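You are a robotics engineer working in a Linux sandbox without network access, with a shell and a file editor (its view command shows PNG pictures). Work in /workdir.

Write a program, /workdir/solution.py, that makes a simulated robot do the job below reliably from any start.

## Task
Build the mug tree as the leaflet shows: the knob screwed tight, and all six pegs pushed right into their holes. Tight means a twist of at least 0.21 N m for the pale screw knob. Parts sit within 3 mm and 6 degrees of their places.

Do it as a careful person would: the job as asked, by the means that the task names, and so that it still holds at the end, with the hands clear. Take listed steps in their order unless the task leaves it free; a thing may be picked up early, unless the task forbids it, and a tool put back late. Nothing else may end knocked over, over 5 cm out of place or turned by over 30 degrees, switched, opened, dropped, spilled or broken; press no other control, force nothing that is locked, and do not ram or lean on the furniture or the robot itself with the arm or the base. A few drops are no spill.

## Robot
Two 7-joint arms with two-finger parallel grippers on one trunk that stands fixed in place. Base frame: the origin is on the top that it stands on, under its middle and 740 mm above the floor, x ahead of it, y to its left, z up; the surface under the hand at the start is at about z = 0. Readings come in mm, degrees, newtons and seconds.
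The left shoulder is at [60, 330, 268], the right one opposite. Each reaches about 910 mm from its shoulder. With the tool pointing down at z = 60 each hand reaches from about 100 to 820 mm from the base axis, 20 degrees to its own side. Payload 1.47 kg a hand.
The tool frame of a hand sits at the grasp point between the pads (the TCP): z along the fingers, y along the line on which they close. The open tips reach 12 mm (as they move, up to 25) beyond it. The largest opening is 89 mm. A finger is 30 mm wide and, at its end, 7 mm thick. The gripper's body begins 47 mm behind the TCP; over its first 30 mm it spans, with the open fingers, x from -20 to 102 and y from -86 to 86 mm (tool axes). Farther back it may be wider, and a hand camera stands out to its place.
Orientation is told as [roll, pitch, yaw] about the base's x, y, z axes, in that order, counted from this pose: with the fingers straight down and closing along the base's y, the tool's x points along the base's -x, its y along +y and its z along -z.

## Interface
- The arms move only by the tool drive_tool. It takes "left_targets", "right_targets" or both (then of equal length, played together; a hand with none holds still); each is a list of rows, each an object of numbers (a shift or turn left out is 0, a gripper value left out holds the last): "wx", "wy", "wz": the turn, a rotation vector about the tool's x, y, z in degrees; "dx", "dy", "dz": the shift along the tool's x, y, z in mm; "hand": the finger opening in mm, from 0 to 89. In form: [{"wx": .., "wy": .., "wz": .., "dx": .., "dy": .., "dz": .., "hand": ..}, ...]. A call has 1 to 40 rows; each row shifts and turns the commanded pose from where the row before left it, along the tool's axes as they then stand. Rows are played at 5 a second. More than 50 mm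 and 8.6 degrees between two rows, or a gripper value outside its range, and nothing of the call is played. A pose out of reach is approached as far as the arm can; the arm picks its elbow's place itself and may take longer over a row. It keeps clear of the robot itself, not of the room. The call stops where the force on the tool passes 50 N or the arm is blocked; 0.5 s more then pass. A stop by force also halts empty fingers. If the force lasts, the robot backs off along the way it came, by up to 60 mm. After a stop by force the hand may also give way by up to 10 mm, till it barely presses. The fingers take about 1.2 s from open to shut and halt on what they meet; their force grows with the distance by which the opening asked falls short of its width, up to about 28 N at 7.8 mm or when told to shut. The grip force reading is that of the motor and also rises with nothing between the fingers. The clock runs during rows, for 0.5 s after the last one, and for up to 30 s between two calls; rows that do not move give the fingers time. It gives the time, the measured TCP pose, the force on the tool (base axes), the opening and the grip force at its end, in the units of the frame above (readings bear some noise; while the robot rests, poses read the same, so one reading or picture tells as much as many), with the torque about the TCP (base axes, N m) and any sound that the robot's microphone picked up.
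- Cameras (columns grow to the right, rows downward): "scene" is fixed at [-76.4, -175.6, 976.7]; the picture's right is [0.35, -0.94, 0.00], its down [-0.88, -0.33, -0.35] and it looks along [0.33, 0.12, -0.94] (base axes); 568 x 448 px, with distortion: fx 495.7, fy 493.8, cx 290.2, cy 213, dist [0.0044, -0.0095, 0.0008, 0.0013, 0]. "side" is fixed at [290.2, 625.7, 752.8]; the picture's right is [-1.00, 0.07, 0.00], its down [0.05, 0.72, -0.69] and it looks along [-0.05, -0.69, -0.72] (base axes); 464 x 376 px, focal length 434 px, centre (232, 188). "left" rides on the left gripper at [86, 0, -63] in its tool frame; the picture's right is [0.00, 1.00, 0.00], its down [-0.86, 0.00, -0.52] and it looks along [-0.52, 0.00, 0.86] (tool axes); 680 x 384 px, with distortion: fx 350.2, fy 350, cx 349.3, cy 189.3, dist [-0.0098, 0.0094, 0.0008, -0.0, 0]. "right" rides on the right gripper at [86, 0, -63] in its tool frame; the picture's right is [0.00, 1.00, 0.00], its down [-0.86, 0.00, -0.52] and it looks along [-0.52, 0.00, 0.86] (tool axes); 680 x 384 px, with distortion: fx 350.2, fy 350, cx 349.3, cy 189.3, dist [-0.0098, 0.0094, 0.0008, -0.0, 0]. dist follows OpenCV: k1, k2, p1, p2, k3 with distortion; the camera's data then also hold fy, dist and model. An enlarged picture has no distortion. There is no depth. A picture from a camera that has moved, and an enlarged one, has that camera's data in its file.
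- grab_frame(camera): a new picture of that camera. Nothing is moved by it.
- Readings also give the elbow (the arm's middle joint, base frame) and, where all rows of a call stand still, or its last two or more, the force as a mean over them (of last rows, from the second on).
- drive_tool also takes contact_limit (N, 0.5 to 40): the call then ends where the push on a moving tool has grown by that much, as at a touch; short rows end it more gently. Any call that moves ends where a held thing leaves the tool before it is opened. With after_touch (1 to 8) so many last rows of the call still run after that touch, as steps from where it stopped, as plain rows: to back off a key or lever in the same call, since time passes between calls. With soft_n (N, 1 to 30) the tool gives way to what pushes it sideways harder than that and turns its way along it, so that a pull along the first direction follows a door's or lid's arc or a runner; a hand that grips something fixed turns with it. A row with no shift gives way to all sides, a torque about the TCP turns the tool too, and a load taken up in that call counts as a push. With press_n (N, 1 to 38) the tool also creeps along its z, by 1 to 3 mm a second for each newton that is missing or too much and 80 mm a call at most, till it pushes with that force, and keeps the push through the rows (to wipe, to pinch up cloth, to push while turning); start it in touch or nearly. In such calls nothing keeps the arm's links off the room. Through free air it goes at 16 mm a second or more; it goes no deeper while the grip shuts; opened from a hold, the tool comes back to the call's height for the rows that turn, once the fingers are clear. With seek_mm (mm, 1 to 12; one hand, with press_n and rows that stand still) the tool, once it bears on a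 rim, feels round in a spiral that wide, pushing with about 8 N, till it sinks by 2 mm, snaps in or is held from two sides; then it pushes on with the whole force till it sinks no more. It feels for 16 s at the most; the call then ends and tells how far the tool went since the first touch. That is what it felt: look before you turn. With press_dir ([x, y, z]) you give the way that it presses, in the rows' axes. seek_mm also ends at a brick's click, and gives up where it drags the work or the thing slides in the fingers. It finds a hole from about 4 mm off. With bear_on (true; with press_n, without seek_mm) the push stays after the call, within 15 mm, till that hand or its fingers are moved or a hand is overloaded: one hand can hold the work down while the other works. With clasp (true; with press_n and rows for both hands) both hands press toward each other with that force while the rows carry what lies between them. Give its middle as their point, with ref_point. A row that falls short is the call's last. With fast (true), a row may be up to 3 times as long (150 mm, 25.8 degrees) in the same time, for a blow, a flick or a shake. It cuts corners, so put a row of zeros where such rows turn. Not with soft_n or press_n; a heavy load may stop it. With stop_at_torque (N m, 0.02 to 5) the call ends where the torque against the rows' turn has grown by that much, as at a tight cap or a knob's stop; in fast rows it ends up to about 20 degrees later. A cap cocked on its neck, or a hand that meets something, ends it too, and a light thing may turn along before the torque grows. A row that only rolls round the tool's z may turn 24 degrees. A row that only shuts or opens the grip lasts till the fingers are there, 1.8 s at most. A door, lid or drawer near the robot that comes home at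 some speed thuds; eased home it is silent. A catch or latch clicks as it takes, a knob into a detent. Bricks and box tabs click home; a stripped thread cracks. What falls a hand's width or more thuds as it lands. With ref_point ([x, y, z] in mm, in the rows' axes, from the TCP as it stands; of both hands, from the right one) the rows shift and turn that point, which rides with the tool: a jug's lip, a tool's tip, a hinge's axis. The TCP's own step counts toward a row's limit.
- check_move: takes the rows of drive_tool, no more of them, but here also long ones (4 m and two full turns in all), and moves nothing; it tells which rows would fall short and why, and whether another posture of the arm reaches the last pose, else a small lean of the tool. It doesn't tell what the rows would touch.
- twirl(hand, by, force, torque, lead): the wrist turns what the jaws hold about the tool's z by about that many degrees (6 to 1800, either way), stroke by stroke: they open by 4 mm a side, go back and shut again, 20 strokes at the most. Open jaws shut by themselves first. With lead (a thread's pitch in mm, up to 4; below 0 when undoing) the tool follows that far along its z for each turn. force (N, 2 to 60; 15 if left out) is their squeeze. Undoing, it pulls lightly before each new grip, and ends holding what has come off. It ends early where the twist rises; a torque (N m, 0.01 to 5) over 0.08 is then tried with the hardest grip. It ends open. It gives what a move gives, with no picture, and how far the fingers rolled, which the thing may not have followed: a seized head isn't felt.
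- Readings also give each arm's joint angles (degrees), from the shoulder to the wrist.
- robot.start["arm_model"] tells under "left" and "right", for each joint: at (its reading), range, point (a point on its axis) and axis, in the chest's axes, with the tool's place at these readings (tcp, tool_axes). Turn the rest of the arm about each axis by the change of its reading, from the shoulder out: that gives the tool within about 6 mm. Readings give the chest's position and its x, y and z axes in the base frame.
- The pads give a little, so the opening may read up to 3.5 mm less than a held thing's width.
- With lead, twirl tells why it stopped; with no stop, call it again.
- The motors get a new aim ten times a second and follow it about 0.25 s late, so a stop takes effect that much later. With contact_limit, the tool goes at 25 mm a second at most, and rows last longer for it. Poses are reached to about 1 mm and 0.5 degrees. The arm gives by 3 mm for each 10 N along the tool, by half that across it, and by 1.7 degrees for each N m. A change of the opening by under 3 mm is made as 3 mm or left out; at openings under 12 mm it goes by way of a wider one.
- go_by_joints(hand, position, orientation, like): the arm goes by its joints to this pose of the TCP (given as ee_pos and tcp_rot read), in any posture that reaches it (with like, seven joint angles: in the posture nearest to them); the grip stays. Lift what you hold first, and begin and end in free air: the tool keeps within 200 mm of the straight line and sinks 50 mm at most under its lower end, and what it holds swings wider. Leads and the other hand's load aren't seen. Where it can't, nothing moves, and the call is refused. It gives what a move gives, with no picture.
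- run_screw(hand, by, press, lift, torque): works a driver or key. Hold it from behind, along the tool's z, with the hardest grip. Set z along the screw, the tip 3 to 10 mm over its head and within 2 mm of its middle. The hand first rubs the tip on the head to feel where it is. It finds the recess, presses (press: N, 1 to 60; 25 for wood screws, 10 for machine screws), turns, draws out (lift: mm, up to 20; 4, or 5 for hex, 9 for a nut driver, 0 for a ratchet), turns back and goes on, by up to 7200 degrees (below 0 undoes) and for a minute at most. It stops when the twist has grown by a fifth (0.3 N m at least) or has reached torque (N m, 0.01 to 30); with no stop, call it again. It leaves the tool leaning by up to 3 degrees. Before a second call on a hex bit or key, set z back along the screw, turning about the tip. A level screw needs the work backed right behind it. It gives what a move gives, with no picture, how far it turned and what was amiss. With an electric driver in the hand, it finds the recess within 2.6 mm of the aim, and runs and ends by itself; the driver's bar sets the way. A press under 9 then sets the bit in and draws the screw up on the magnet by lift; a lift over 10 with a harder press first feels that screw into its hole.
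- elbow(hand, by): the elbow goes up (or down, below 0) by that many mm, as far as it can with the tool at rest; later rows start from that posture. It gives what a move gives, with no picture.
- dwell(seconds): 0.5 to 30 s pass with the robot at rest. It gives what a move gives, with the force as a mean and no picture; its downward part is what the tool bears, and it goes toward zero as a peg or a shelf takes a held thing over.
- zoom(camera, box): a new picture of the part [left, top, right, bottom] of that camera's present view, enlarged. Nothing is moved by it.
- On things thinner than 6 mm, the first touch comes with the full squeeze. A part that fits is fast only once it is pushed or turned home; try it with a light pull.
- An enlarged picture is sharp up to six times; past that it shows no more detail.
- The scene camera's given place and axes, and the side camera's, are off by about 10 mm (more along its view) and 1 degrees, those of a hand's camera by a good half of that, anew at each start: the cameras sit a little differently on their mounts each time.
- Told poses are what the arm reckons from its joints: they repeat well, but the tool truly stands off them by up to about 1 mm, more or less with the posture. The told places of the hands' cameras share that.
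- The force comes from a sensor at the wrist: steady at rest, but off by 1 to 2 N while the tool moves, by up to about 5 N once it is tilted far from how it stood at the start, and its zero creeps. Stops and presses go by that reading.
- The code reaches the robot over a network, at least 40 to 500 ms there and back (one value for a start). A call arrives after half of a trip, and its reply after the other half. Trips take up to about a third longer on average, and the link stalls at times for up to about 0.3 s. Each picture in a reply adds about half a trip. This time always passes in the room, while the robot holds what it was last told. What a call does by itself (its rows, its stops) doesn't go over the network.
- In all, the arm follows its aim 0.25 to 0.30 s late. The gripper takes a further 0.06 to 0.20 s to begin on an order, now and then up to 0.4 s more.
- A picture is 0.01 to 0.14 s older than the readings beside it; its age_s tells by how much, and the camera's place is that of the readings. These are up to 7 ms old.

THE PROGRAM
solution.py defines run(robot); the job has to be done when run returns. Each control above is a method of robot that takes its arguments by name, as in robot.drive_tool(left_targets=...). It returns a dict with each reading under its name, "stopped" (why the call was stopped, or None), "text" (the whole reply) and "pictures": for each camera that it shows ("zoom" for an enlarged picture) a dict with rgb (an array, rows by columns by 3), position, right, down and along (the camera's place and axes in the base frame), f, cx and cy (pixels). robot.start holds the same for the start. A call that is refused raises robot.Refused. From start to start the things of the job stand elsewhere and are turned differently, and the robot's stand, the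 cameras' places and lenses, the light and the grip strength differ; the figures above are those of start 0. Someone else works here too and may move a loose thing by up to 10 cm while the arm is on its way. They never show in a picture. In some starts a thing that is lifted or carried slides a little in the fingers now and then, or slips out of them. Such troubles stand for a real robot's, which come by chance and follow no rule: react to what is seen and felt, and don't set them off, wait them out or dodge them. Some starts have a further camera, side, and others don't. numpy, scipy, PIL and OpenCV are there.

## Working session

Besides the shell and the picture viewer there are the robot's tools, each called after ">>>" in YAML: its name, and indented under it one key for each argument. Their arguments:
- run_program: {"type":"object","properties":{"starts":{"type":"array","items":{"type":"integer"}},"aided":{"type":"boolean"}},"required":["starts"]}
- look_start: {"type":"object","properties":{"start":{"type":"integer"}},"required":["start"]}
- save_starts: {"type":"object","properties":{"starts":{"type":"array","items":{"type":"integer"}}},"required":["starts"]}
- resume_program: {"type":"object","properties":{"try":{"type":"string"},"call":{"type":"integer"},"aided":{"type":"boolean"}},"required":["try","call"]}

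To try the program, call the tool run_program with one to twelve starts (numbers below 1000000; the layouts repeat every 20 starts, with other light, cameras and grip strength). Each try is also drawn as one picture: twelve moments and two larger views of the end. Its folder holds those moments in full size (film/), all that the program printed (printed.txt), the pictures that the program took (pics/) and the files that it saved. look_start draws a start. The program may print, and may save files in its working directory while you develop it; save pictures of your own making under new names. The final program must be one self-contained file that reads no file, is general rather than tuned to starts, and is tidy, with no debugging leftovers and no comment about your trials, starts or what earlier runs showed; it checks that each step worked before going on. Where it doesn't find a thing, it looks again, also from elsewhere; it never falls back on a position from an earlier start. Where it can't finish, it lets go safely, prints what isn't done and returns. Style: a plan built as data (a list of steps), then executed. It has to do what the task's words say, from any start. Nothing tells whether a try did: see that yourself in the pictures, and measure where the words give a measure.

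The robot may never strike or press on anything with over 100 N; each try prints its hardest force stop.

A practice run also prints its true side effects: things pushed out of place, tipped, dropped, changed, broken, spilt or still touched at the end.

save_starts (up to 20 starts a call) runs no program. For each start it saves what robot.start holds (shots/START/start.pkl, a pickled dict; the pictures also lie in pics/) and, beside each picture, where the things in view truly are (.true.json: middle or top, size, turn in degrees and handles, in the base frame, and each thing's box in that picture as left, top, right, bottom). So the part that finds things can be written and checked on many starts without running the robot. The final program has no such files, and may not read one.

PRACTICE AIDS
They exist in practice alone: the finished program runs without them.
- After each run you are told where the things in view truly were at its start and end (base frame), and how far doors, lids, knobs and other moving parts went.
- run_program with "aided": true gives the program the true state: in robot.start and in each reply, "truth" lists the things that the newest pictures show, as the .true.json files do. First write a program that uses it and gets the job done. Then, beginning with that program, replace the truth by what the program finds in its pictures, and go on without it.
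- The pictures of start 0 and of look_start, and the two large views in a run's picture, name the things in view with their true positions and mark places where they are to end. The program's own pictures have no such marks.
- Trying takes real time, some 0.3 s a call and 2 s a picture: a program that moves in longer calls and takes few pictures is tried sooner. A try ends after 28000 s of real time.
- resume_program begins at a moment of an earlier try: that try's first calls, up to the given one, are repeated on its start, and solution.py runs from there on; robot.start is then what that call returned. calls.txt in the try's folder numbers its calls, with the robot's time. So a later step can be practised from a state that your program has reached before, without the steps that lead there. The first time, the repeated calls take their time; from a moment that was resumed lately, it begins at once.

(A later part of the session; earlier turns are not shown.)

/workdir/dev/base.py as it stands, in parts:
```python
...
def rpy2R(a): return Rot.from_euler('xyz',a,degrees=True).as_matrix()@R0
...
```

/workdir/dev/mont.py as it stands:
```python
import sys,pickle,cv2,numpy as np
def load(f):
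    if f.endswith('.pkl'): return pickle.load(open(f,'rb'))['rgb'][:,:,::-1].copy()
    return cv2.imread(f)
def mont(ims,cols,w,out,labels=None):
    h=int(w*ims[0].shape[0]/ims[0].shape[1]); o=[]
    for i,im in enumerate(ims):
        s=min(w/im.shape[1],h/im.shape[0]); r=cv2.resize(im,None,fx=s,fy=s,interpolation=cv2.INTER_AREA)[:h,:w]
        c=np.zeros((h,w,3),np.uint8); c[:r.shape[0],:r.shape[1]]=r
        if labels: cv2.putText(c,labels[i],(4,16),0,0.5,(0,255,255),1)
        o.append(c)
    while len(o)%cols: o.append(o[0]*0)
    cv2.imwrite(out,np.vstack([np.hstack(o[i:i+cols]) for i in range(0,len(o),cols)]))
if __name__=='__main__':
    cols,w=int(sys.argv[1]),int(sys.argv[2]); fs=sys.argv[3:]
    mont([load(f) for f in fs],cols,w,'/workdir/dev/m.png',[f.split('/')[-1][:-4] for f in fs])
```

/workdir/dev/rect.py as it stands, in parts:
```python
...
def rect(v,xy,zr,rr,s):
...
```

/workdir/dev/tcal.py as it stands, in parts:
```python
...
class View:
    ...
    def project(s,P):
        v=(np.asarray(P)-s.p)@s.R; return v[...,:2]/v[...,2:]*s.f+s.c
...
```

View /workdir/dev/m.png

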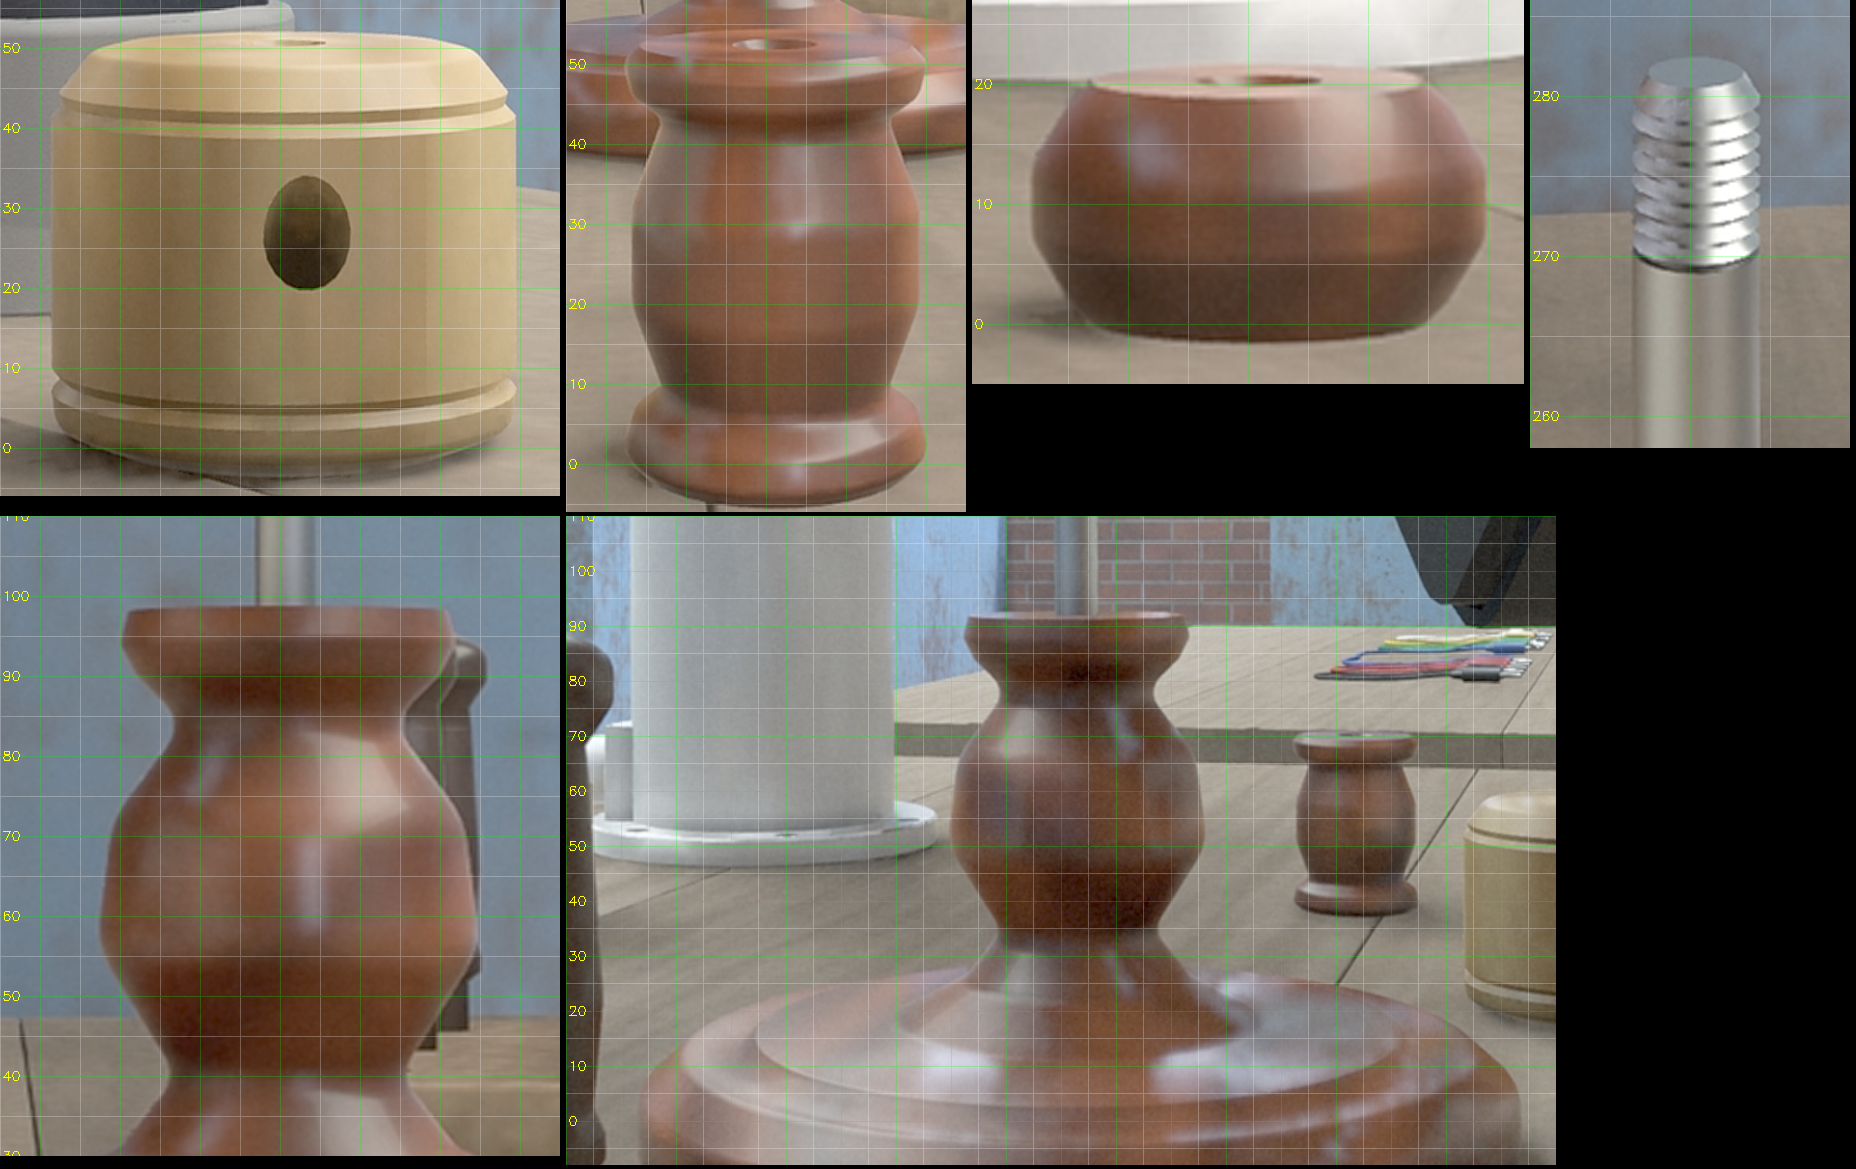

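```bash
cd /workdir
cat > dev/col.py <<'E'
import sys; sys.path.insert(0,'/workdir/dev')
from tcal import *
np.set_printoptions(suppress=True,linewidth=200,precision=2)
def feat(rgb):
    g=np.log(cv2.GaussianBlur(rgb.astype(np.float32),(0,0),.8)+6); return np.dstack([g[...,0]-g[...,1],g[...,1]-g[...,2],g.mean(2)])
S={};ims=[];T=[]
for s in range(20):
    st=pickle.load(open(f'shots/{s}/start.pkl','rb'))
    for c in ('scene','left','right'):
        v=View(st['pictures'][c]); F=feat(v.rgb)
        x,y=np.meshgrid(np.arange(100,480,8),np.arange(-400,400,8)); uv=v.project(np.stack([x,y,0*x],-1)).reshape(-1,2).round().astype(int)
        ok=(uv>=0).all(1)&(uv[:,0]<F.shape[1])&(uv[:,1]<F.shape[0])
        if ok.sum()<100: continue
        t=np.median(F[uv[ok,1],uv[ok,0]],0); T.append(t)
        for th in json.load(open(f'shots/{s}/pics/000_{c}.true.json'))['things']:
            b=np.array(th['box']); m=(b[:2]+b[2:])/2; h=(b[2:]-b[:2])/4
            if (b[:2]<0).any() or b[2]>F.shape[1] or b[3]>F.shape[0]: continue
            p=F[int(m[1]-h[1]):int(m[1]+h[1])+1,int(m[0]-h[0]):int(m[0]+h[0])+1].reshape(-1,3)-t
            S.setdefault(th['name'],[]).append(np.median(p,0))
        if c=='scene' and s in(0,2,3,11,14,18) :
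            D=F-t; ims.append(np.clip(np.dstack([128+D[...,2]*100,D[...,1]*500,D[...,0]*400]),0,255).astype(np.uint8))
print('table',np.percentile(T,[0,10,50,90,100],axis=0).T)
for k,v in S.items(): print(k,len(v),*np.percentile(v,[0,10,50,90,100],axis=0).T)
from mont import mont; mont(ims,3,568,'dev/m.png')
E
python3 dev/col.py
```

```text
Traceback (most recent call last):
  File "/workdir/dev/col.py", line 16, in <module>
    b=np.array(th['box']); m=(b[:2]+b[2:])/2; h=(b[2:]-b[:2])/4
               ~~^^^^^^^
KeyError: 'box'
```

View /workdir/dev/m.png

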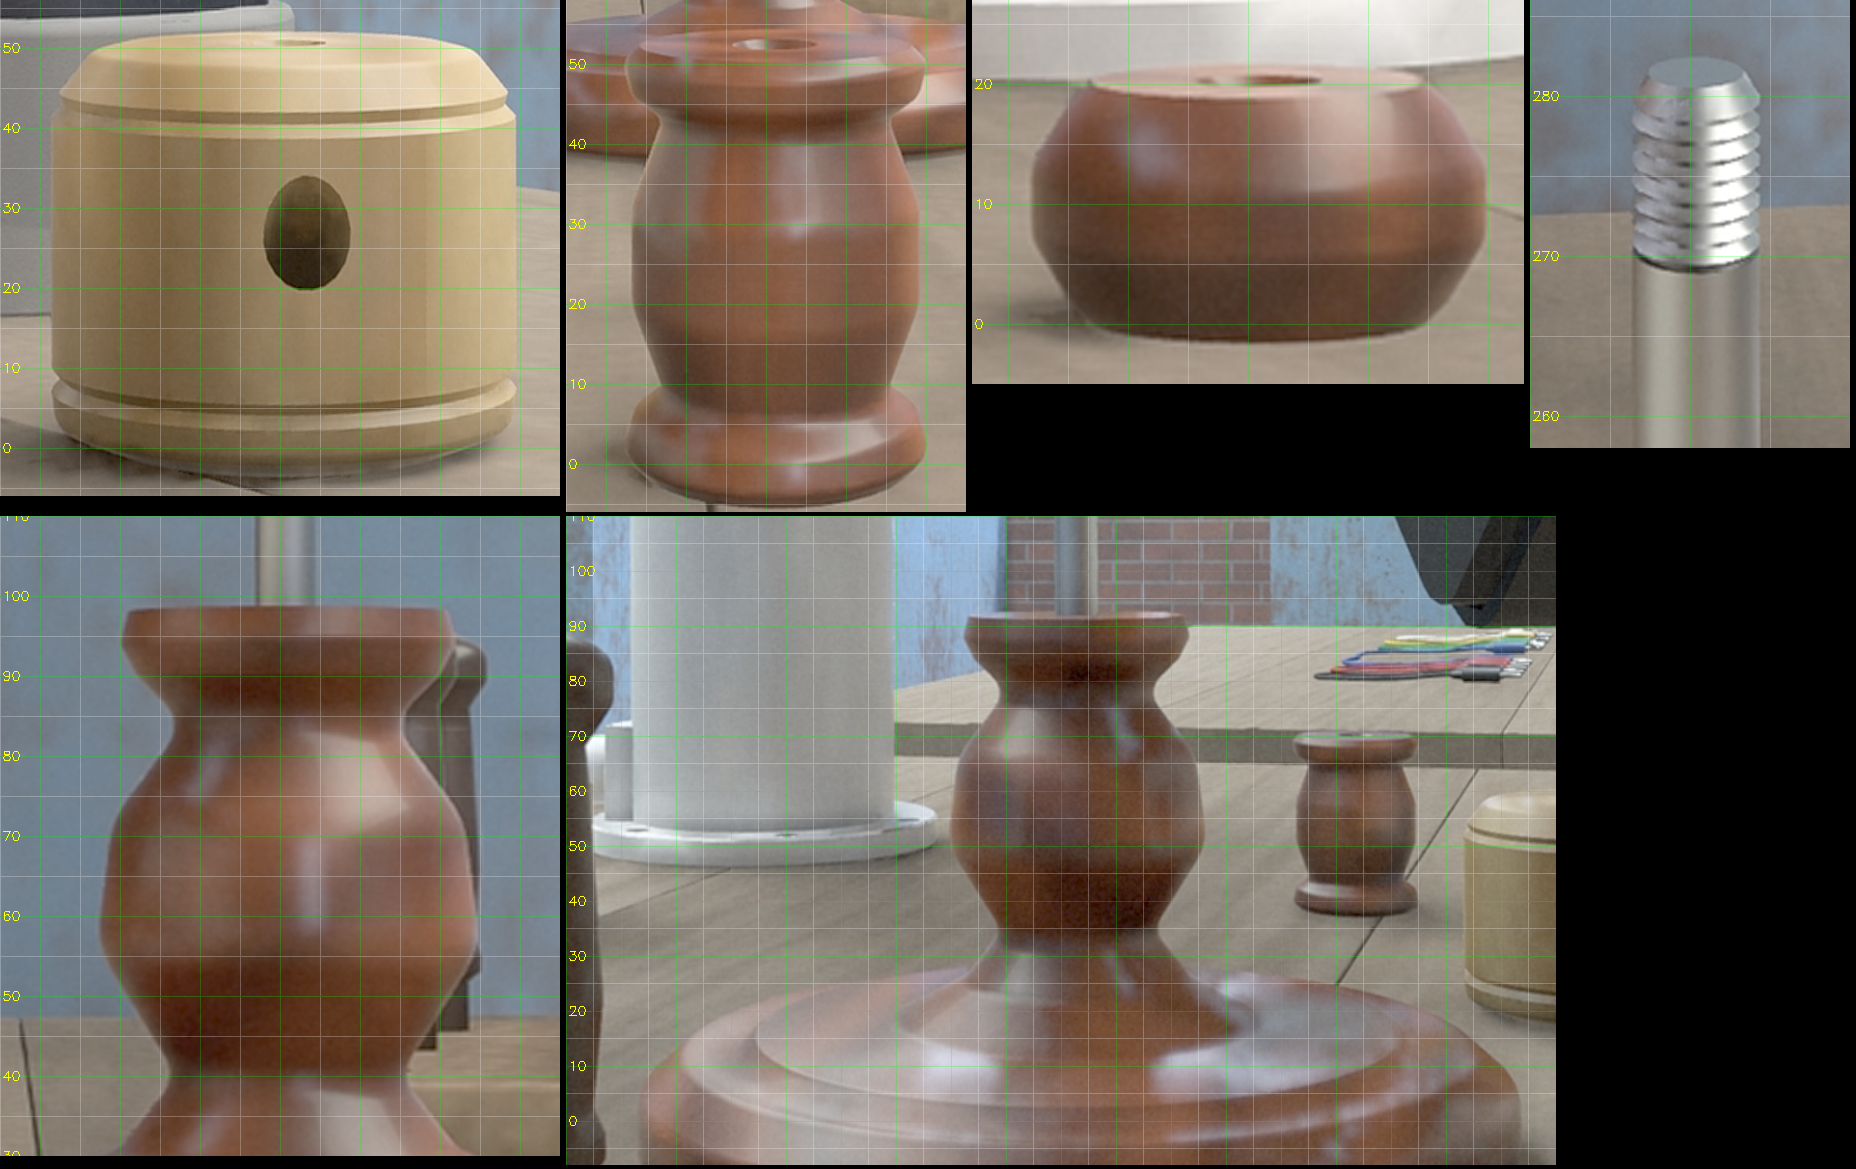

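```bash
cd /workdir; rm dev/m.png; sed -i "s/            b=np.array(th\['box'\])/            if 'box' not in th: continue\n            b=np.array(th['box'])/" dev/col.py; python3 dev/col.py
```

```text
table [[0.07 0.11 0.15 0.2  0.23]
 [0.09 0.14 0.17 0.22 0.26]
 [4.25 4.47 4.66 4.82 4.93]]
mug tree foot 20 [0.23 0.3  0.37 0.38 0.4 ] [-0.01  0.04  0.09  0.13  0.14] [-0.5  -0.48 -0.4  -0.31 -0.27]
pale peg hub 54 [0.03 0.05 0.06 0.08 0.09] [0.13 0.19 0.22 0.24 0.25] [-0.04  0.21  0.3   0.37  0.6 ]
dark mug peg 158 [-0.02  0.04  0.07  0.1   0.15] [-0.11 -0.06  0.05  0.07  0.12] [-1.03 -0.75 -0.57 -0.43 -0.31]
long red spacer 30 [0.08 0.32 0.42 0.44 0.46] [-0.02  0.05  0.16  0.21  0.25] [-0.79 -0.58 -0.41 -0.28 -0.04]
short red collar 31 [-0.01  0.3   0.41  0.44  0.45] [-0.11  0.04  0.16  0.21  0.23] [-0.53 -0.41 -0.33 -0.06  0.57]
pale screw knob 49 [0.03 0.04 0.06 0.08 0.11] [0.17 0.18 0.22 0.24 0.26] [-0.07  0.11  0.22  0.28  0.37]
peg block 19 [0.05 0.06 0.06 0.07 0.07] [0.07 0.07 0.08 0.08 0.08] [-0.37 -0.26 -0.15 -0.09 -0.06]
round mallet 3 [0.04 0.06 0.13 0.16 0.17] [0.03 0.06 0.21 0.24 0.25] [-0.64 -0.61 -0.49 -0.44 -0.43]
mug tree leaflet 3 [-0.12 -0.12 -0.11 -0.11 -0.11] [-0.16 -0.15 -0.11 -0.1  -0.1 ] [0.41 0.43 0.49 0.58 0.61]
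```

View /workdir/dev/m.png

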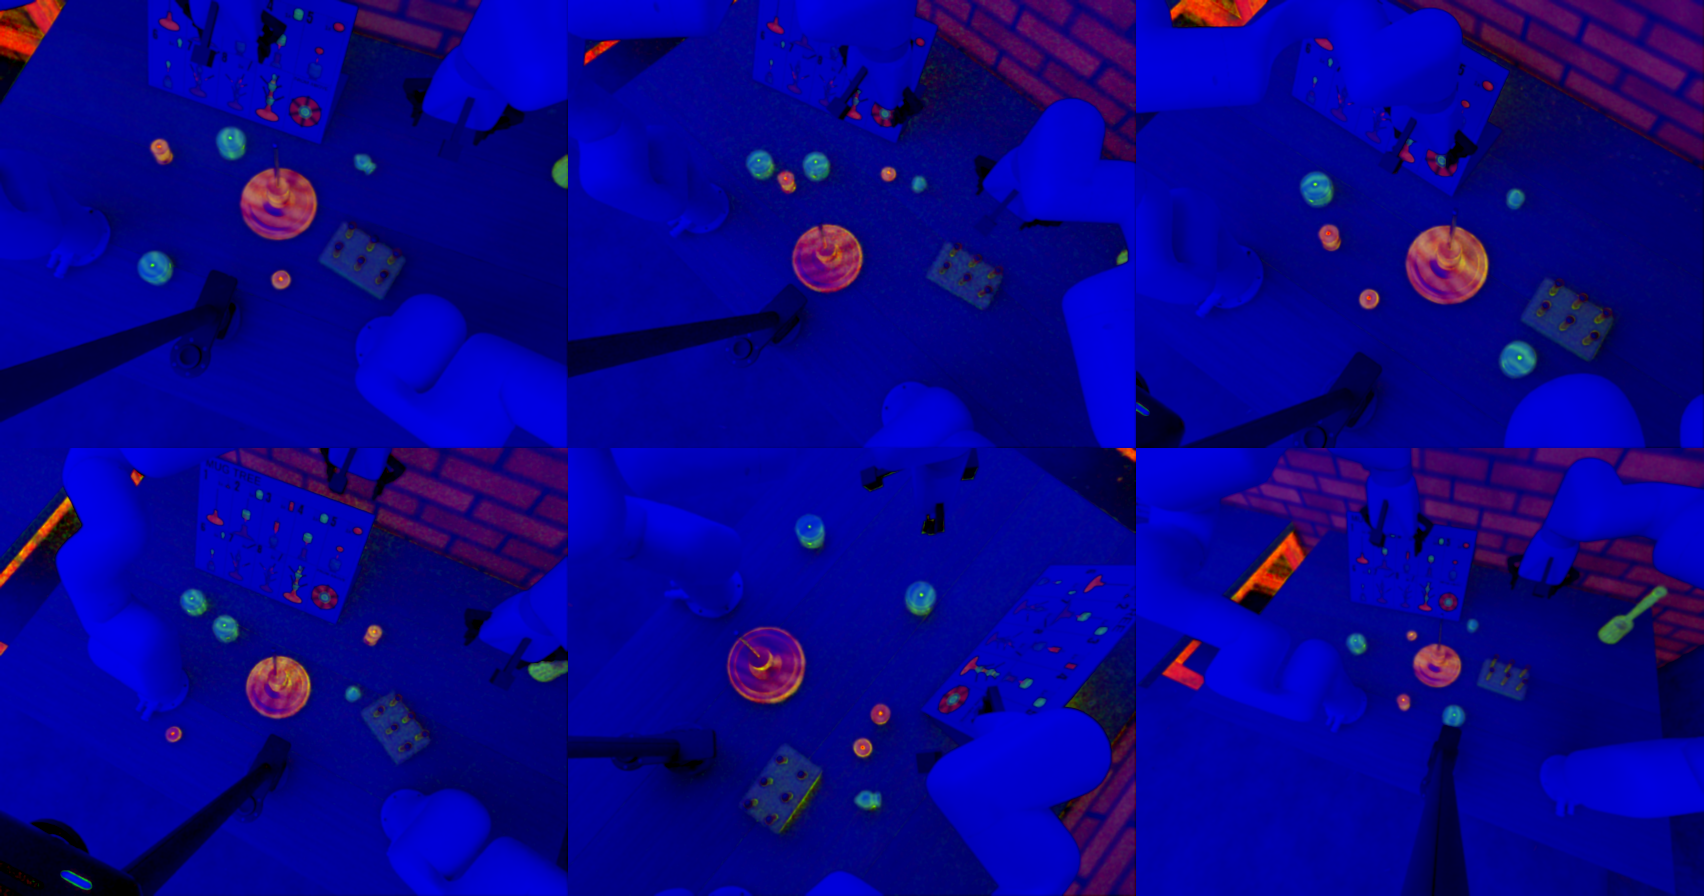

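```bash
cd /workdir
cat > dev/kin.py <<'E'
import sys,re; sys.path.insert(0,'/workdir/dev')
from base import *
np.set_printoptions(suppress=True,linewidth=200,precision=1)
def rot(a,t):
    K=np.array([[0,-a[2],a[1]],[a[2],0,-a[0]],[-a[1],a[0],0]]); return np.eye(3)+np.sin(t)*K+(1-np.cos(t))*K@K
class Kin:
    def __init__(s,st,h):
        m=st['arm_model'][h]; s.at=np.array(m['at']); s.rng=np.array(m['range']); c=np.array(st['chest position'])
        s.pt=np.array(m['point'])+c; s.ax=np.array(m['axis']); s.ax/=np.linalg.norm(s.ax,axis=1)[:,None]; s.tcp=np.array(m['tcp'])+c; s.R=np.array(m['tool_axes']).T
    def fk(s,q):
        R=np.eye(3); t=np.zeros(3); P=[];A=[]
        for p,a,d in zip(s.pt,s.ax,np.radians(q-s.at)):
            P.append(R@p+t); A.append(R@a); Q=rot(a,d); t=t+R@(p-Q@p); R=R@Q
        return R@s.tcp+t,R@s.R,np.array(P),np.array(A)
    def step(s,q,p1,R1,W,k,n=3):
        for i in range(n):
            p,R,P,A=s.fk(q); J=np.r_[np.cross(A,p-P).T/300,A.T]; e=np.r_[(p1-p)/300,Rot.from_matrix(R1@R.T).as_rotvec()]
            Ji=W[:,None]*J.T@np.linalg.inv(J*W@J.T+1e-5*np.eye(6)); dq=np.degrees(Ji@e)
            if i==0:
                u=(q-s.rng.mean(1))/np.ptp(s.rng,axis=1)*2; dq+=(np.eye(7)-Ji@J)@(-k[0]*u-k[1]*u**7)
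            q=np.clip(q+dq,*s.rng.T)
        return q
    def follow(s,q,p1,R1,W,k):
        p,R,_,_=s.fk(q); rv=Rot.from_matrix(R.T@R1).as_rotvec(); n=int(max(np.linalg.norm(p1-p)/40,np.degrees(np.linalg.norm(rv))/8))+1
        for i in range(1,n+1): q=s.step(q,p+(p1-p)*i/n,R@Rot.from_rotvec(rv*i/n).as_matrix(),W,k)
        return q
if __name__=='__main__':
    st=pickle.load(open('shots/0/start.pkl','rb')); K=Kin(st,'left')
    S=[pickle.load(open(f'runs/003_start0/cal{k}.pkl','rb'))['state'] for k in range(10)]+[pickle.load(open(f'runs/005_start0/{k}.pkl','rb'))['state'] for k in ('g0','h0')]
    for s in S: p,R,_,_=K.fk(np.array(s['left_joint angles'])); print(p-s['left_ee_pos'],end=' ')
    print()
    for k in ((0,0),(1,0),(3,0),(0,5),(0,15),(1,5)):
        E=[]
        for a,b in zip(S[:9]+S[10:11],S[1:10]+S[11:]):
            q=K.follow(np.array(a['left_joint angles']),np.array(b['left_ee_pos']),rpy2R(b['left_tcp_rot']),np.ones(7),k); E.append((q-b['left_joint angles'])[2])
        print(k,np.array(E))
E
python3 dev/kin.py
```

```text
[ 0.1 -0.1 -0.1] [ 0.3  0.1 -0. ] [0.5 0.1 0. ] [0.5 0.2 0.2] [-0.1  0.4  0.4] [0.  0.1 0.2] [0.2 0.1 0.1] [ 0.1 -0.3 -0. ] [ 0.2 -0.5  0. ] [ 0.2  0.6 -0.3] [0.3 0.1 0. ] [0.2 0.3 0.2] 
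(0, 0) [-0.  -0.4  0.4  1.2 -0.3 -0.4  0.7  0.4 -0.2 -0. ]
(1, 0) [-0.3 -0.5 -0.6  0.3 -0.7 -1.  -0.1 -0.9 -1.  -1. ]
(3, 0) [-0.7 -0.6 -2.5 -1.3 -1.4 -2.3 -1.7 -3.3 -2.5 -3. ]
(0, 5) [-1.3 -0.9 -0.2  1.1 -0.3 -0.4  0.7  0.4 -0.3 -0.1]
(0, 15) [-3.9 -1.8 -1.3  1.1 -0.4 -0.4  0.7  0.4 -0.6 -0.1]
(1, 5) [-1.6 -1.  -1.2  0.3 -0.7 -1.  -0.1 -0.9 -1.1 -1. ]
```

```bash
cd /workdir
cat > src/00_head.py <<'E'
"""Builds the mug tree: hub, spacer, hub, collar and knob on the rod, then six pegs.

Lengths are in mm, angles in degrees, poses are 4 x 4 matrices in the base frame.
"""
import itertools
from dataclasses import dataclass, field

import cv2
import numpy as np
from scipy.optimize import least_squares, minimize
from scipy.spatial.transform import Rotation


class Trouble(Exception):
    """A step did not go as planned."""


# ---------------------------------------------------------------- geometry

UP = np.array([0.0, 0.0, 1.0])
FINGERS_DOWN = np.diag([-1.0, 1.0, -1.0])


def norm(v):
    return np.linalg.norm(v, axis=-1)


def unit(v):
    v = np.asarray(v, float)
    return v / (norm(v)[..., None] + 1e-12)


def wrap(angle, period=360.0):
    return (angle + period / 2) % period - period / 2


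def bearing(v):
    return np.degrees(np.arctan2(v[..., 1], v[..., 0]))


def heading(angle, rise=0.0):
    """The unit vector with this bearing and this rise over the horizontal."""
    a, r = np.radians(angle), np.radians(rise)
    return np.stack([np.cos(a) * np.cos(r), np.sin(a) * np.cos(r), np.sin(r) + 0 * a], -1)


def angle_between(a, b):
    return np.degrees(np.arccos(np.clip(np.sum(unit(a) * unit(b), -1), -1, 1)))


def rotation(vector):
    """Matrices of rotation vectors."""
    vector = np.asarray(vector, float)
    matrices = Rotation.from_rotvec(vector.reshape(-1, 3), degrees=True).as_matrix()
    return matrices.reshape(vector.shape[:-1] + (3, 3))


def rotation_vector(R):
    return Rotation.from_matrix(R.reshape(-1, 3, 3)).as_rotvec(degrees=True).reshape(R.shape[:-2] + (3,))


def swing(a, b):
    """The least rotation that takes direction a to direction b."""
    return rotation(unit(np.cross(a, b) + 1e-9 * across(a)) * angle_between(a, b))


def across(v):
    """A unit vector at right angles to v, level where that is defined."""
    side = np.cross(UP, unit(v))
    return unit(side) if norm(side) > 1e-3 else np.array([0.0, 1.0, 0.0])


def attitude(yaw, lean=0.0):
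    """Fingers down, leaning with the camera's side low (lean > 0), then turned by yaw."""
    return rotation(UP * yaw) @ rotation([0.0, -lean, 0.0]) @ FINGERS_DOWN


def pose(position, R=np.eye(3)):
    T = np.eye(4)
    T[:3, :3], T[:3, 3] = R, position
    return T


def pose_with(point, at, R):
    """The pose of orientation R that has the tool's `point` at `at`."""
    return pose(np.asarray(at, float) - R @ np.asarray(point, float), R)


def apply(T, points):
    return np.asarray(points, float) @ T[:3, :3].T + T[:3, 3]


def shifted(T, shift):
    return pose(T[:3, 3] + shift, T[:3, :3])


def backed(T, distance):
    return shifted(T, -distance * T[:3, 2])


def turned(R, centre):
    """The motion that rotates by R about a point."""
    return pose(centre - R @ centre, R)


def inverse(T):
    return np.linalg.inv(T)
E
cat > src/10_arm.py <<'E'


# ---------------------------------------------------------------- arms

ROW_SHIFT, ROW_TURN, ROWS_A_CALL = 45.0, 8.0, 40
WIDE_OPEN = 89.0
CAMERA_PLACE = np.array([86.0, 0.0, -63.0])
CAMERA_AXES = rotation([0.0, -31.218, 0.0]) @ rotation(UP * 90)


def fingertip_reach(opening):
    """How far the fingertips stand beyond the TCP; they swing on links of 55 mm."""
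    return np.sqrt(55.0 ** 2 - (opening / 2 - 8.93) ** 2) - 31.5


def hand_balls(opening):
    """Balls (x, y, z, radius in the tool frame) that cover a hand."""
    half, tip = opening / 2, fingertip_reach(opening)
    balls = [(86, 0, -63, 24), (52, 0, -78, 14), (0, 0, -68, 21), (0, 0, -140, 44), (0, 0, -185, 48), (0, 0, -245, 58)]
    for s in (-1, 1):
        balls += [(x, s * (half + 3.5), tip - 4, 4.5) for x in (-11, 0, 11)]
        balls += [(x, s * (half + 6), tip - 21, 8) for x in (-7, 7)]
        balls += [(0, s * (half + 12), tip - 40, 15), (0, s * (half + 25), tip - 60, 17),
                  (0, s * 32, -68, 21), (0, s * 18, -103, 37)]
    return np.array(balls, float)


def line(start, goal, count):
    """Poses along the straight way from start to goal, without the start."""
    s = np.arange(1, count + 1)[:, None] / count
    path = np.tile(np.eye(4), (count, 1, 1))
    path[:, :3, 3] = start[:3, 3] + s * (goal[:3, 3] - start[:3, 3])
    path[:, :3, :3] = rotation(s * rotation_vector(goal[:3, :3] @ start[:3, :3].T)) @ start[:3, :3]
    return path


def lengths(start, path):
    """The shift and the turn of each step of a path."""
    before = np.concatenate([start[None], path[:-1]])
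    turn = rotation_vector(path[:, :3, :3] @ before[:, :3, :3].transpose(0, 2, 1))
    return norm(path[:, :3, 3] - before[:, :3, 3]), norm(turn)


def resample(start, path, step=ROW_SHIFT, turn=ROW_TURN):
    """The same way in steps of at most this size, with a gentle start and end."""
    shifts, turns = lengths(start, path)
    run = np.r_[0, np.cumsum(np.maximum(shifts / step, turns / turn) + 1e-9)]
    ease = min(0.3, run[-1] / 2) if run[-1] * step > 30 else 0.0
    marks = np.linspace(ease, run[-1] - ease, int(np.ceil(run[-1] - 2 * ease)) + 1)
    marks = np.r_[marks, run[-1]] if ease else marks[1:]
    poses = np.concatenate([start[None], path])
    index = np.clip(np.searchsorted(run, marks) - 1, 0, len(path) - 1)
    s = ((marks - run[index]) / (run[index + 1] - run[index]))[:, None]
    a, b = poses[index], poses[index + 1]
    out = a.copy()
    out[:, :3, 3] += s * (b[:, :3, 3] - a[:, :3, 3])
    out[:, :3, :3] = rotation(s * rotation_vector(b[:, :3, :3] @ a[:, :3, :3].transpose(0, 2, 1))) @ a[:, :3, :3]
    return out


def rows_for(start, path, opening=None):
    """A path as rows of drive_tool."""
    rows = []
    for before, after in zip([start, *path], path):
        step = inverse(before) @ after
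        values = np.r_[step[:3, 3], rotation_vector(step[:3, :3])]
        rows.append({key: round(float(v), 4) for key, v in zip(("dx", "dy", "dz", "wx", "wy", "wz"), values)})
        if opening is not None:
            rows[-1]["hand"] = float(opening)
    return rows


class Linkage:
    """The joints of one arm. Works on many postures at once."""

    def __init__(self, start, side):
        model = start["arm_model"][side]
        chest = pose(start["chest position"], np.array(start["chest axes"]).T)
        self.zero = np.array(model["at"])
        self.low, self.high = np.array(model["range"]).T
        self.points = apply(chest, model["point"])
        self.axes = unit(np.array(model["axis"]) @ chest[:3, :3].T)
        self.tool = chest @ pose(model["tcp"], np.array(model["tool_axes"]).T)
        self.shoulder = self.points[1]
        self.skew = np.cross(np.eye(3), self.axes[:, None])

    def forward(self, joints):
        """The tool's poses, and a point on each joint's axis and its direction."""
        angle = np.radians(joints - self.zero)[..., None, None]
        turns = np.eye(3) + np.sin(angle) * self.skew + (1 - np.cos(angle)) * (self.skew @ self.skew)
        R, t = np.tile(np.eye(3), (len(joints), 1, 1)), np.zeros((len(joints), 3))
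        points, axes = np.empty((2, len(joints), 7, 3))
        for i in range(7):
            points[:, i], axes[:, i] = R @ self.points[i] + t, R @ self.axes[i]
            R = R @ turns[:, i]
            t = points[:, i] - R @ self.points[i]
        T = np.tile(np.eye(4), (len(joints), 1, 1))
        T[:, :3, :3], T[:, :3, 3] = R @ self.tool[:3, :3], R @ self.tool[:3, 3] + t
        return T, points, axes

    def follow(self, joints, paths):
        """The postures along paths, by least joint motion as the robot does it, and how far each falls short."""
        joints = np.broadcast_to(joints, (len(paths), 7)).astype(float)
        postures, short = [], []
        for goal in paths.transpose(1, 0, 2, 3):
            for _ in range(3):
                T, points, axes = self.forward(joints)
                turn = np.radians(rotation_vector(goal[:, :3, :3] @ T[:, :3, :3].transpose(0, 2, 1)))
                error = np.c_[(goal[:, :3, 3] - T[:, :3, 3]) / 300, turn]
                J = np.concatenate([np.cross(axes, T[:, None, :3, 3] - points) / 300, axes], -1)
                step = J @ np.linalg.solve(J.transpose(0, 2, 1) @ J + 1e-4 * np.eye(6), error[..., None])
                joints = np.clip(joints + np.clip(np.degrees(step[..., 0]), -25, 25), self.low, self.high)
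            postures.append(joints)
            short.append(300 * norm(error))
        return np.stack(postures, 1), np.stack(short, 1)

    def balls(self, joints):
        """Balls that cover the wrist, the forearm and (the last four) the upper arm."""
        _, points, axes = self.forward(joints)
        wrist, elbow = points[:, 5], points[:, 3]
        back = axes[:, 4] * np.sign(np.sum(axes[:, 4] * (elbow - wrist), -1))[:, None]
        centres = [wrist + back * d for d in (0, 70, 140, 210, 280)]
        centres += [self.shoulder + (elbow - self.shoulder) * s for s in (1.0, 0.66, 0.33, 0.0)]
        radii = np.broadcast_to([64, 60, 56, 54, 58, 72, 62, 66, 72], (len(joints), 9))
        return np.concatenate([np.stack(centres, 1), radii[..., None]], -1)


class Arm:
    """One arm: its readings, the pose it was last told to take, and its moves."""

    def __init__(self, rig, side):
        self.rig, self.side = rig, side
        self.linkage = Linkage(rig.robot.start, side)
        self.aim = self.pose
        self.load = None

    def reading(self, name):
        return np.array(self.rig.readings[f"{self.side}_{name}"], float)

    @property
    def pose(self):
        R = Rotation.from_euler("xyz", self.reading("tcp_rot"), degrees=True).as_matrix()
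        return pose(self.reading("ee_pos"), R @ FINGERS_DOWN)

    @property
    def joints(self):
        return self.reading("joint angles")

    @property
    def opening(self):
        return float(self.reading("opening"))

    @property
    def force(self):
        return self.reading("contact_force")

    def balls(self):
        """Balls that cover the arm, the hand and its load as they stand."""
        hand = np.concatenate([hand_balls(self.opening)] + ([self.load.balls()] if self.load else []))
        return np.r_[np.c_[apply(self.pose, hand[:, :3]), hand[:, 3]], self.linkage.balls(self.joints[None])[0]]

    def call(self, control, **arguments):
        """A control that leaves the tool at a place of its own choice."""
        reply = self.rig.call(control, **arguments)
        self.aim = self.pose
        return reply

    def follow(self, path, opening=None, **options):
        """Drives along poses. Returns why the robot stopped short, or None."""
        for first in range(0, len(path), ROWS_A_CALL):
            part = path[first:first + ROWS_A_CALL]
            reply = self.rig.call("drive_tool", **{f"{self.side}_targets": rows_for(self.aim, part, opening)}, **options)
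            shift, turn = lengths(self.pose, part[-1:])
            on_course = shift[0] < 3 and turn[0] < 1.5 and not reply["stopped"]
            self.aim = part[-1] if on_course else self.pose
            if reply["stopped"]:
                return reply["stopped"]
        return None

    def move(self, goal, step=ROW_SHIFT, opening=None, **options):
        return self.follow(resample(self.aim, goal[None], step), opening, **options)

    def set_fingers(self, opening):
        self.follow(self.aim[None], opening)
        return self.opening

    def can_follow(self, path):
        """Asks the robot itself, which knows its own body best."""
        rows = rows_for(self.aim, resample(self.aim, path, 150, 25)[:ROWS_A_CALL])
        try:
            return "would fall short" not in self.rig.robot.check_move(**{f"{self.side}_targets": rows})["text"]
        except self.rig.robot.Refused:
            return True


class Rig:
    """The robot with its newest readings."""

    def __init__(self, robot):
        self.robot = robot
        self.readings = dict(robot.start)
        self.arms = [Arm(self, side) for side in ("left", "right")]

    def call(self, control, **arguments):
        reply = getattr(self.robot, control)(**arguments)
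        self.readings.update(reply)
        return reply

    def other(self, arm):
        return self.arms[arm is self.arms[0]]

    def follow_together(self, paths, opening=None):
        """Drives both arms at once, each along its own poses."""
        count = max(len(path) for path in paths)
        paths = [np.concatenate([path] + [path[-1:]] * (count - len(path))) for path in paths]
        for first in range(0, count, ROWS_A_CALL):
            parts = [path[first:first + ROWS_A_CALL] for path in paths]
            reply = self.call("drive_tool", **{f"{arm.side}_targets": rows_for(arm.aim, part, opening)
                                               for arm, part in zip(self.arms, parts)})
            for arm, part in zip(self.arms, parts):
                on_course = norm(arm.pose[:3, 3] - part[-1][:3, 3]) < 3 and not reply["stopped"]
                arm.aim = part[-1] if on_course else arm.pose
            if reply["stopped"]:
                return reply["stopped"]
        return None
E
cat > src/30_room.py <<'E'


# ---------------------------------------------------------------- routes

LEAFLET_WIDTH, LEAFLET_HEIGHT, LEAFLET_RUN, LEAFLET_DEPTH = 420.0, 265.0, 134.0, 193.0
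TRUNK = (0.0, 0.0, 55.0, 0.0, 650.0)
CRUISE_HEIGHTS = (0.0, 210.0, 330.0, 410.0)
NEEDED_GAP, AMPLE_GAP = 4.0, 28.0


@dataclass
class Obstacles:
    """Upright cylinders (x, y, radius, bottom, top), balls, and the leaflet's frame."""
    cylinders: list = field(default_factory=list)
    balls: list = field(default_factory=list)
    leaflet: np.ndarray = None

    def gap(self, balls):
        """How far each of these balls is from the nearest obstacle."""
        x, y, z, radius = np.moveaxis(balls.astype(np.float32), -1, 0)
        gap = z + np.float32(NEEDED_GAP - 1)
        gap = np.where(gap - radius > NEEDED_GAP + 6, 3 * gap - 2 * (radius + NEEDED_GAP + 6), gap)
        for cx, cy, r, bottom, top in np.float32(self.cylinders):
            out, over = np.hypot(x - cx, y - cy) - r, np.maximum(z - top, bottom - z)
            gap = np.minimum(gap, np.hypot(np.maximum(out, 0), np.maximum(over, 0))
                             + np.minimum(np.maximum(out, over), 0))
        for cx, cy, cz, r in np.float32(self.balls):
            gap = np.minimum(gap, np.sqrt((x - cx) ** 2 + (y - cy) ** 2 + (z - cz) ** 2) - r)
        if self.leaflet is not None:
            depth, side, _ = np.moveaxis(apply(inverse(self.leaflet), balls[..., :3]), -1, 0)
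            face = unit([-LEAFLET_HEIGHT, LEAFLET_RUN]) @ [depth.ravel(), z.ravel()]
            stand = np.max([face.reshape(z.shape), z - LEAFLET_HEIGHT, np.abs(side) - LEAFLET_WIDTH / 2], 0)
            gap = np.minimum(gap, np.minimum(stand - 4, LEAFLET_DEPTH + 10 - depth))
        return gap - radius


def arc(start, goal, centre, long_way, count):
    """Poses that swing about the shoulder from start to goal, the tool turning one way round or the other."""
    s = np.arange(1, count + 1) / count
    a, b = start[:3, 3] - centre, goal[:3, 3] - centre
    radius = norm(a[:2]) + s * (norm(b[:2]) - norm(a[:2]))
    path = np.tile(np.eye(4), (count, 1, 1))
    path[:, :3, 3] = centre + radius[:, None] * heading(bearing(a) + s * wrap(bearing(b) - bearing(a)))
    path[:, 2, 3] = start[2, 3] + s * (goal[2, 3] - start[2, 3])
    quaternion = Rotation.from_matrix(goal[:3, :3] @ start[:3, :3].T).as_quat()
    twist = wrap(2 * np.degrees(np.arctan2(quaternion[2], quaternion[3])))
    rest = rotation_vector(rotation(-UP * twist) @ goal[:3, :3] @ start[:3, :3].T)
    twist -= 360 * np.sign(twist) * long_way
    path[:, :3, :3] = rotation(s[:, None] * UP * twist) @ rotation(s[:, None] * rest) @ start[:3, :3]
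    return path


@dataclass
class Route:
    """A way to the first pose of a manoeuvre, with the posture in which the manoeuvre ends."""
    choice: int
    path: np.ndarray
    work: np.ndarray
    joints: np.ndarray
    cost: float


class Planner:
    """Tries manoeuvres in thought, for reach and for room."""

    def __init__(self, arm, obstacles, opening=None, load=None, start=None):
        self.arm, self.linkage, self.obstacles = arm, arm.linkage, obstacles
        self.start, self.joints = start or (arm.aim, arm.joints)
        self.hand = hand_balls(arm.opening if opening is None else opening)
        if load is not None:
            self.hand = np.r_[self.hand, load.balls()]

    def gaps(self, paths, postures, obstacles):
        """The room that is left at each pose of each path."""
        hand = np.einsum("nkij,sj->nksi", paths[..., :3, :3], self.hand[:, :3]) + paths[..., None, :3, 3]
        hand = np.concatenate([hand, np.broadcast_to(self.hand[:, 3:], hand.shape[:-1] + (1,))], -1)
        links = self.linkage.balls(postures.reshape(-1, 7)).reshape(paths.shape[:2] + (9, 4))
        gap = obstacles.gap(np.concatenate([hand, links[:, :, :6]], 2)).min(-1)
        base = Obstacles([(*self.linkage.shoulder[:2], 58.0, 0.0, 200.0)]).gap(hand).min(-1)
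        apart = norm(hand[:, :, :6, None, :3] - links[:, :, None, 6:, :3])
        own = (apart - hand[:, :, :6, None, 3] - links[:, :, None, 6:, 3]).min((-1, -2))
        return np.minimum(np.minimum(gap, base), own + 8)

    def slack(self, postures):
        return np.minimum(postures - self.linkage.low, self.linkage.high - postures).min(-1)

    def routes(self, manoeuvres, near=None, costs=None):
        """Routes that work, the best first. A manoeuvre is a list of poses joined by straight moves.

        `near` are the obstacles that count during the manoeuvre itself.
        """
        ways, works, choices = [], [], []
        for choice, poses in enumerate(manoeuvres):
            work = np.concatenate([poses[0][None]] + [line(a, b, 6) for a, b in zip(poses, poses[1:])])
            floor = -1.0
            for height in CRUISE_HEIGHTS:
                over = [shifted(T, UP * max(0.0, height - T[2, 3])) for T in (self.start, poses[0])]
                if over[0][2, 3] + over[1][2, 3] < floor + 30:
                    continue
                floor = over[0][2, 3] + over[1][2, 3]
                for long_way in (False, True):
                    swing_round = arc(over[0], over[1], self.linkage.shoulder, long_way, 22)
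                    if lengths(over[0], swing_round)[1].sum() < 325:
                        ways.append(np.concatenate([line(self.start, over[0], 6), swing_round,
                                                    line(over[1], poses[0], 7)]))
                        works.append(work)
                        choices.append(choice)
        ways, works, choices = np.array(ways), np.array(works), np.array(choices)
        count = ways.shape[1]
        postures, short = self.linkage.follow(self.joints, np.concatenate([ways, works], 1))
        slack = self.slack(postures)
        jerk = np.abs(np.diff(postures, axis=1)).max((1, 2))
        least_slack = min(2.0, self.slack(self.joints) - 0.5)
        good = np.flatnonzero((short.max(1) < 2.5) & (slack[:, :count].min(1) > least_slack)
                              & (slack[:, count:].min(1) > 4) & (jerk < 32))
        if not len(good):
            return []
        on_way = self.gaps(ways[good], postures[good, :count], self.obstacles)
        at_work = self.gaps(works[good], postures[good, count:], near or self.obstacles).min(1)
        here = self.gaps(self.start[None, None], self.joints[None, None], self.obstacles)[0, 0]
        found = []
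        for k, gaps, work_gap in zip(good, on_way, at_work):
            shifts, turns = lengths(self.start, ways[k])
            run = np.cumsum(shifts + 2 * turns)
            wanted = np.minimum(min(here - 2, NEEDED_GAP) + run / 8, NEEDED_GAP + (run[-1] - run) / 8)
            if work_gap < NEEDED_GAP or (gaps < np.minimum(wanted, 20)).any():
                continue
            cost = np.maximum(shifts / ROW_SHIFT, turns / ROW_TURN).sum() / 5 + 0.4 * max(0, AMPLE_GAP - work_gap)
            cost += 0.15 * max(0, 30 - slack[k, count:].min()) + 0.1 * max(0, jerk[k] - 15)
            cost += 0.05 * max(0, 35 - postures[k, count:, 3].min()) + 0.03 * max(0, abs(postures[k, -1, 2]) - 45)
            cost += 0 if costs is None else costs[choices[k]]
            found.append(Route(int(choices[k]), ways[k], works[k], postures[k, -1], float(cost)))
        return sorted(found, key=lambda route: route.cost)
E
cat > dev/build.sh <<'E'
#!/bin/bash
# build.sh [extra files]: concatenates src (+ extras) into solution.py
cd /workdir; cat src/*.py "$@" > solution.py; python3 -m py_compile solution.py
E
chmod +x dev/build.sh; grep "dark mug" -m 12 dev/summ.txt | tail -6 | cut -c1-80
```

```text
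    dark mug peg [347.0, -325.0, 56.0] [17.0, 17.0, 95.0] 53.0 0 [8.0, 103.0] 
    dark mug peg [376.0, -287.0, 56.0] [17.0, 17.0, 95.0] 53.0 0 [8.0, 103.0] 
    dark mug peg [385.0, -354.0, 56.0] [17.0, 17.0, 95.0] 53.0 0 [8.0, 103.0] 
    dark mug peg [405.0, -249.0, 56.0] [17.0, 17.0, 95.0] 53.0 0 [8.0, 103.0] 
    dark mug peg [414.0, -316.0, 56.0] [17.0, 17.0, 95.0] 53.0 0 [8.0, 103.0] 
    dark mug peg [443.0, -278.0, 56.0] [17.0, 17.0, 95.0] 53.0 0 [8.0, 103.0] 
```

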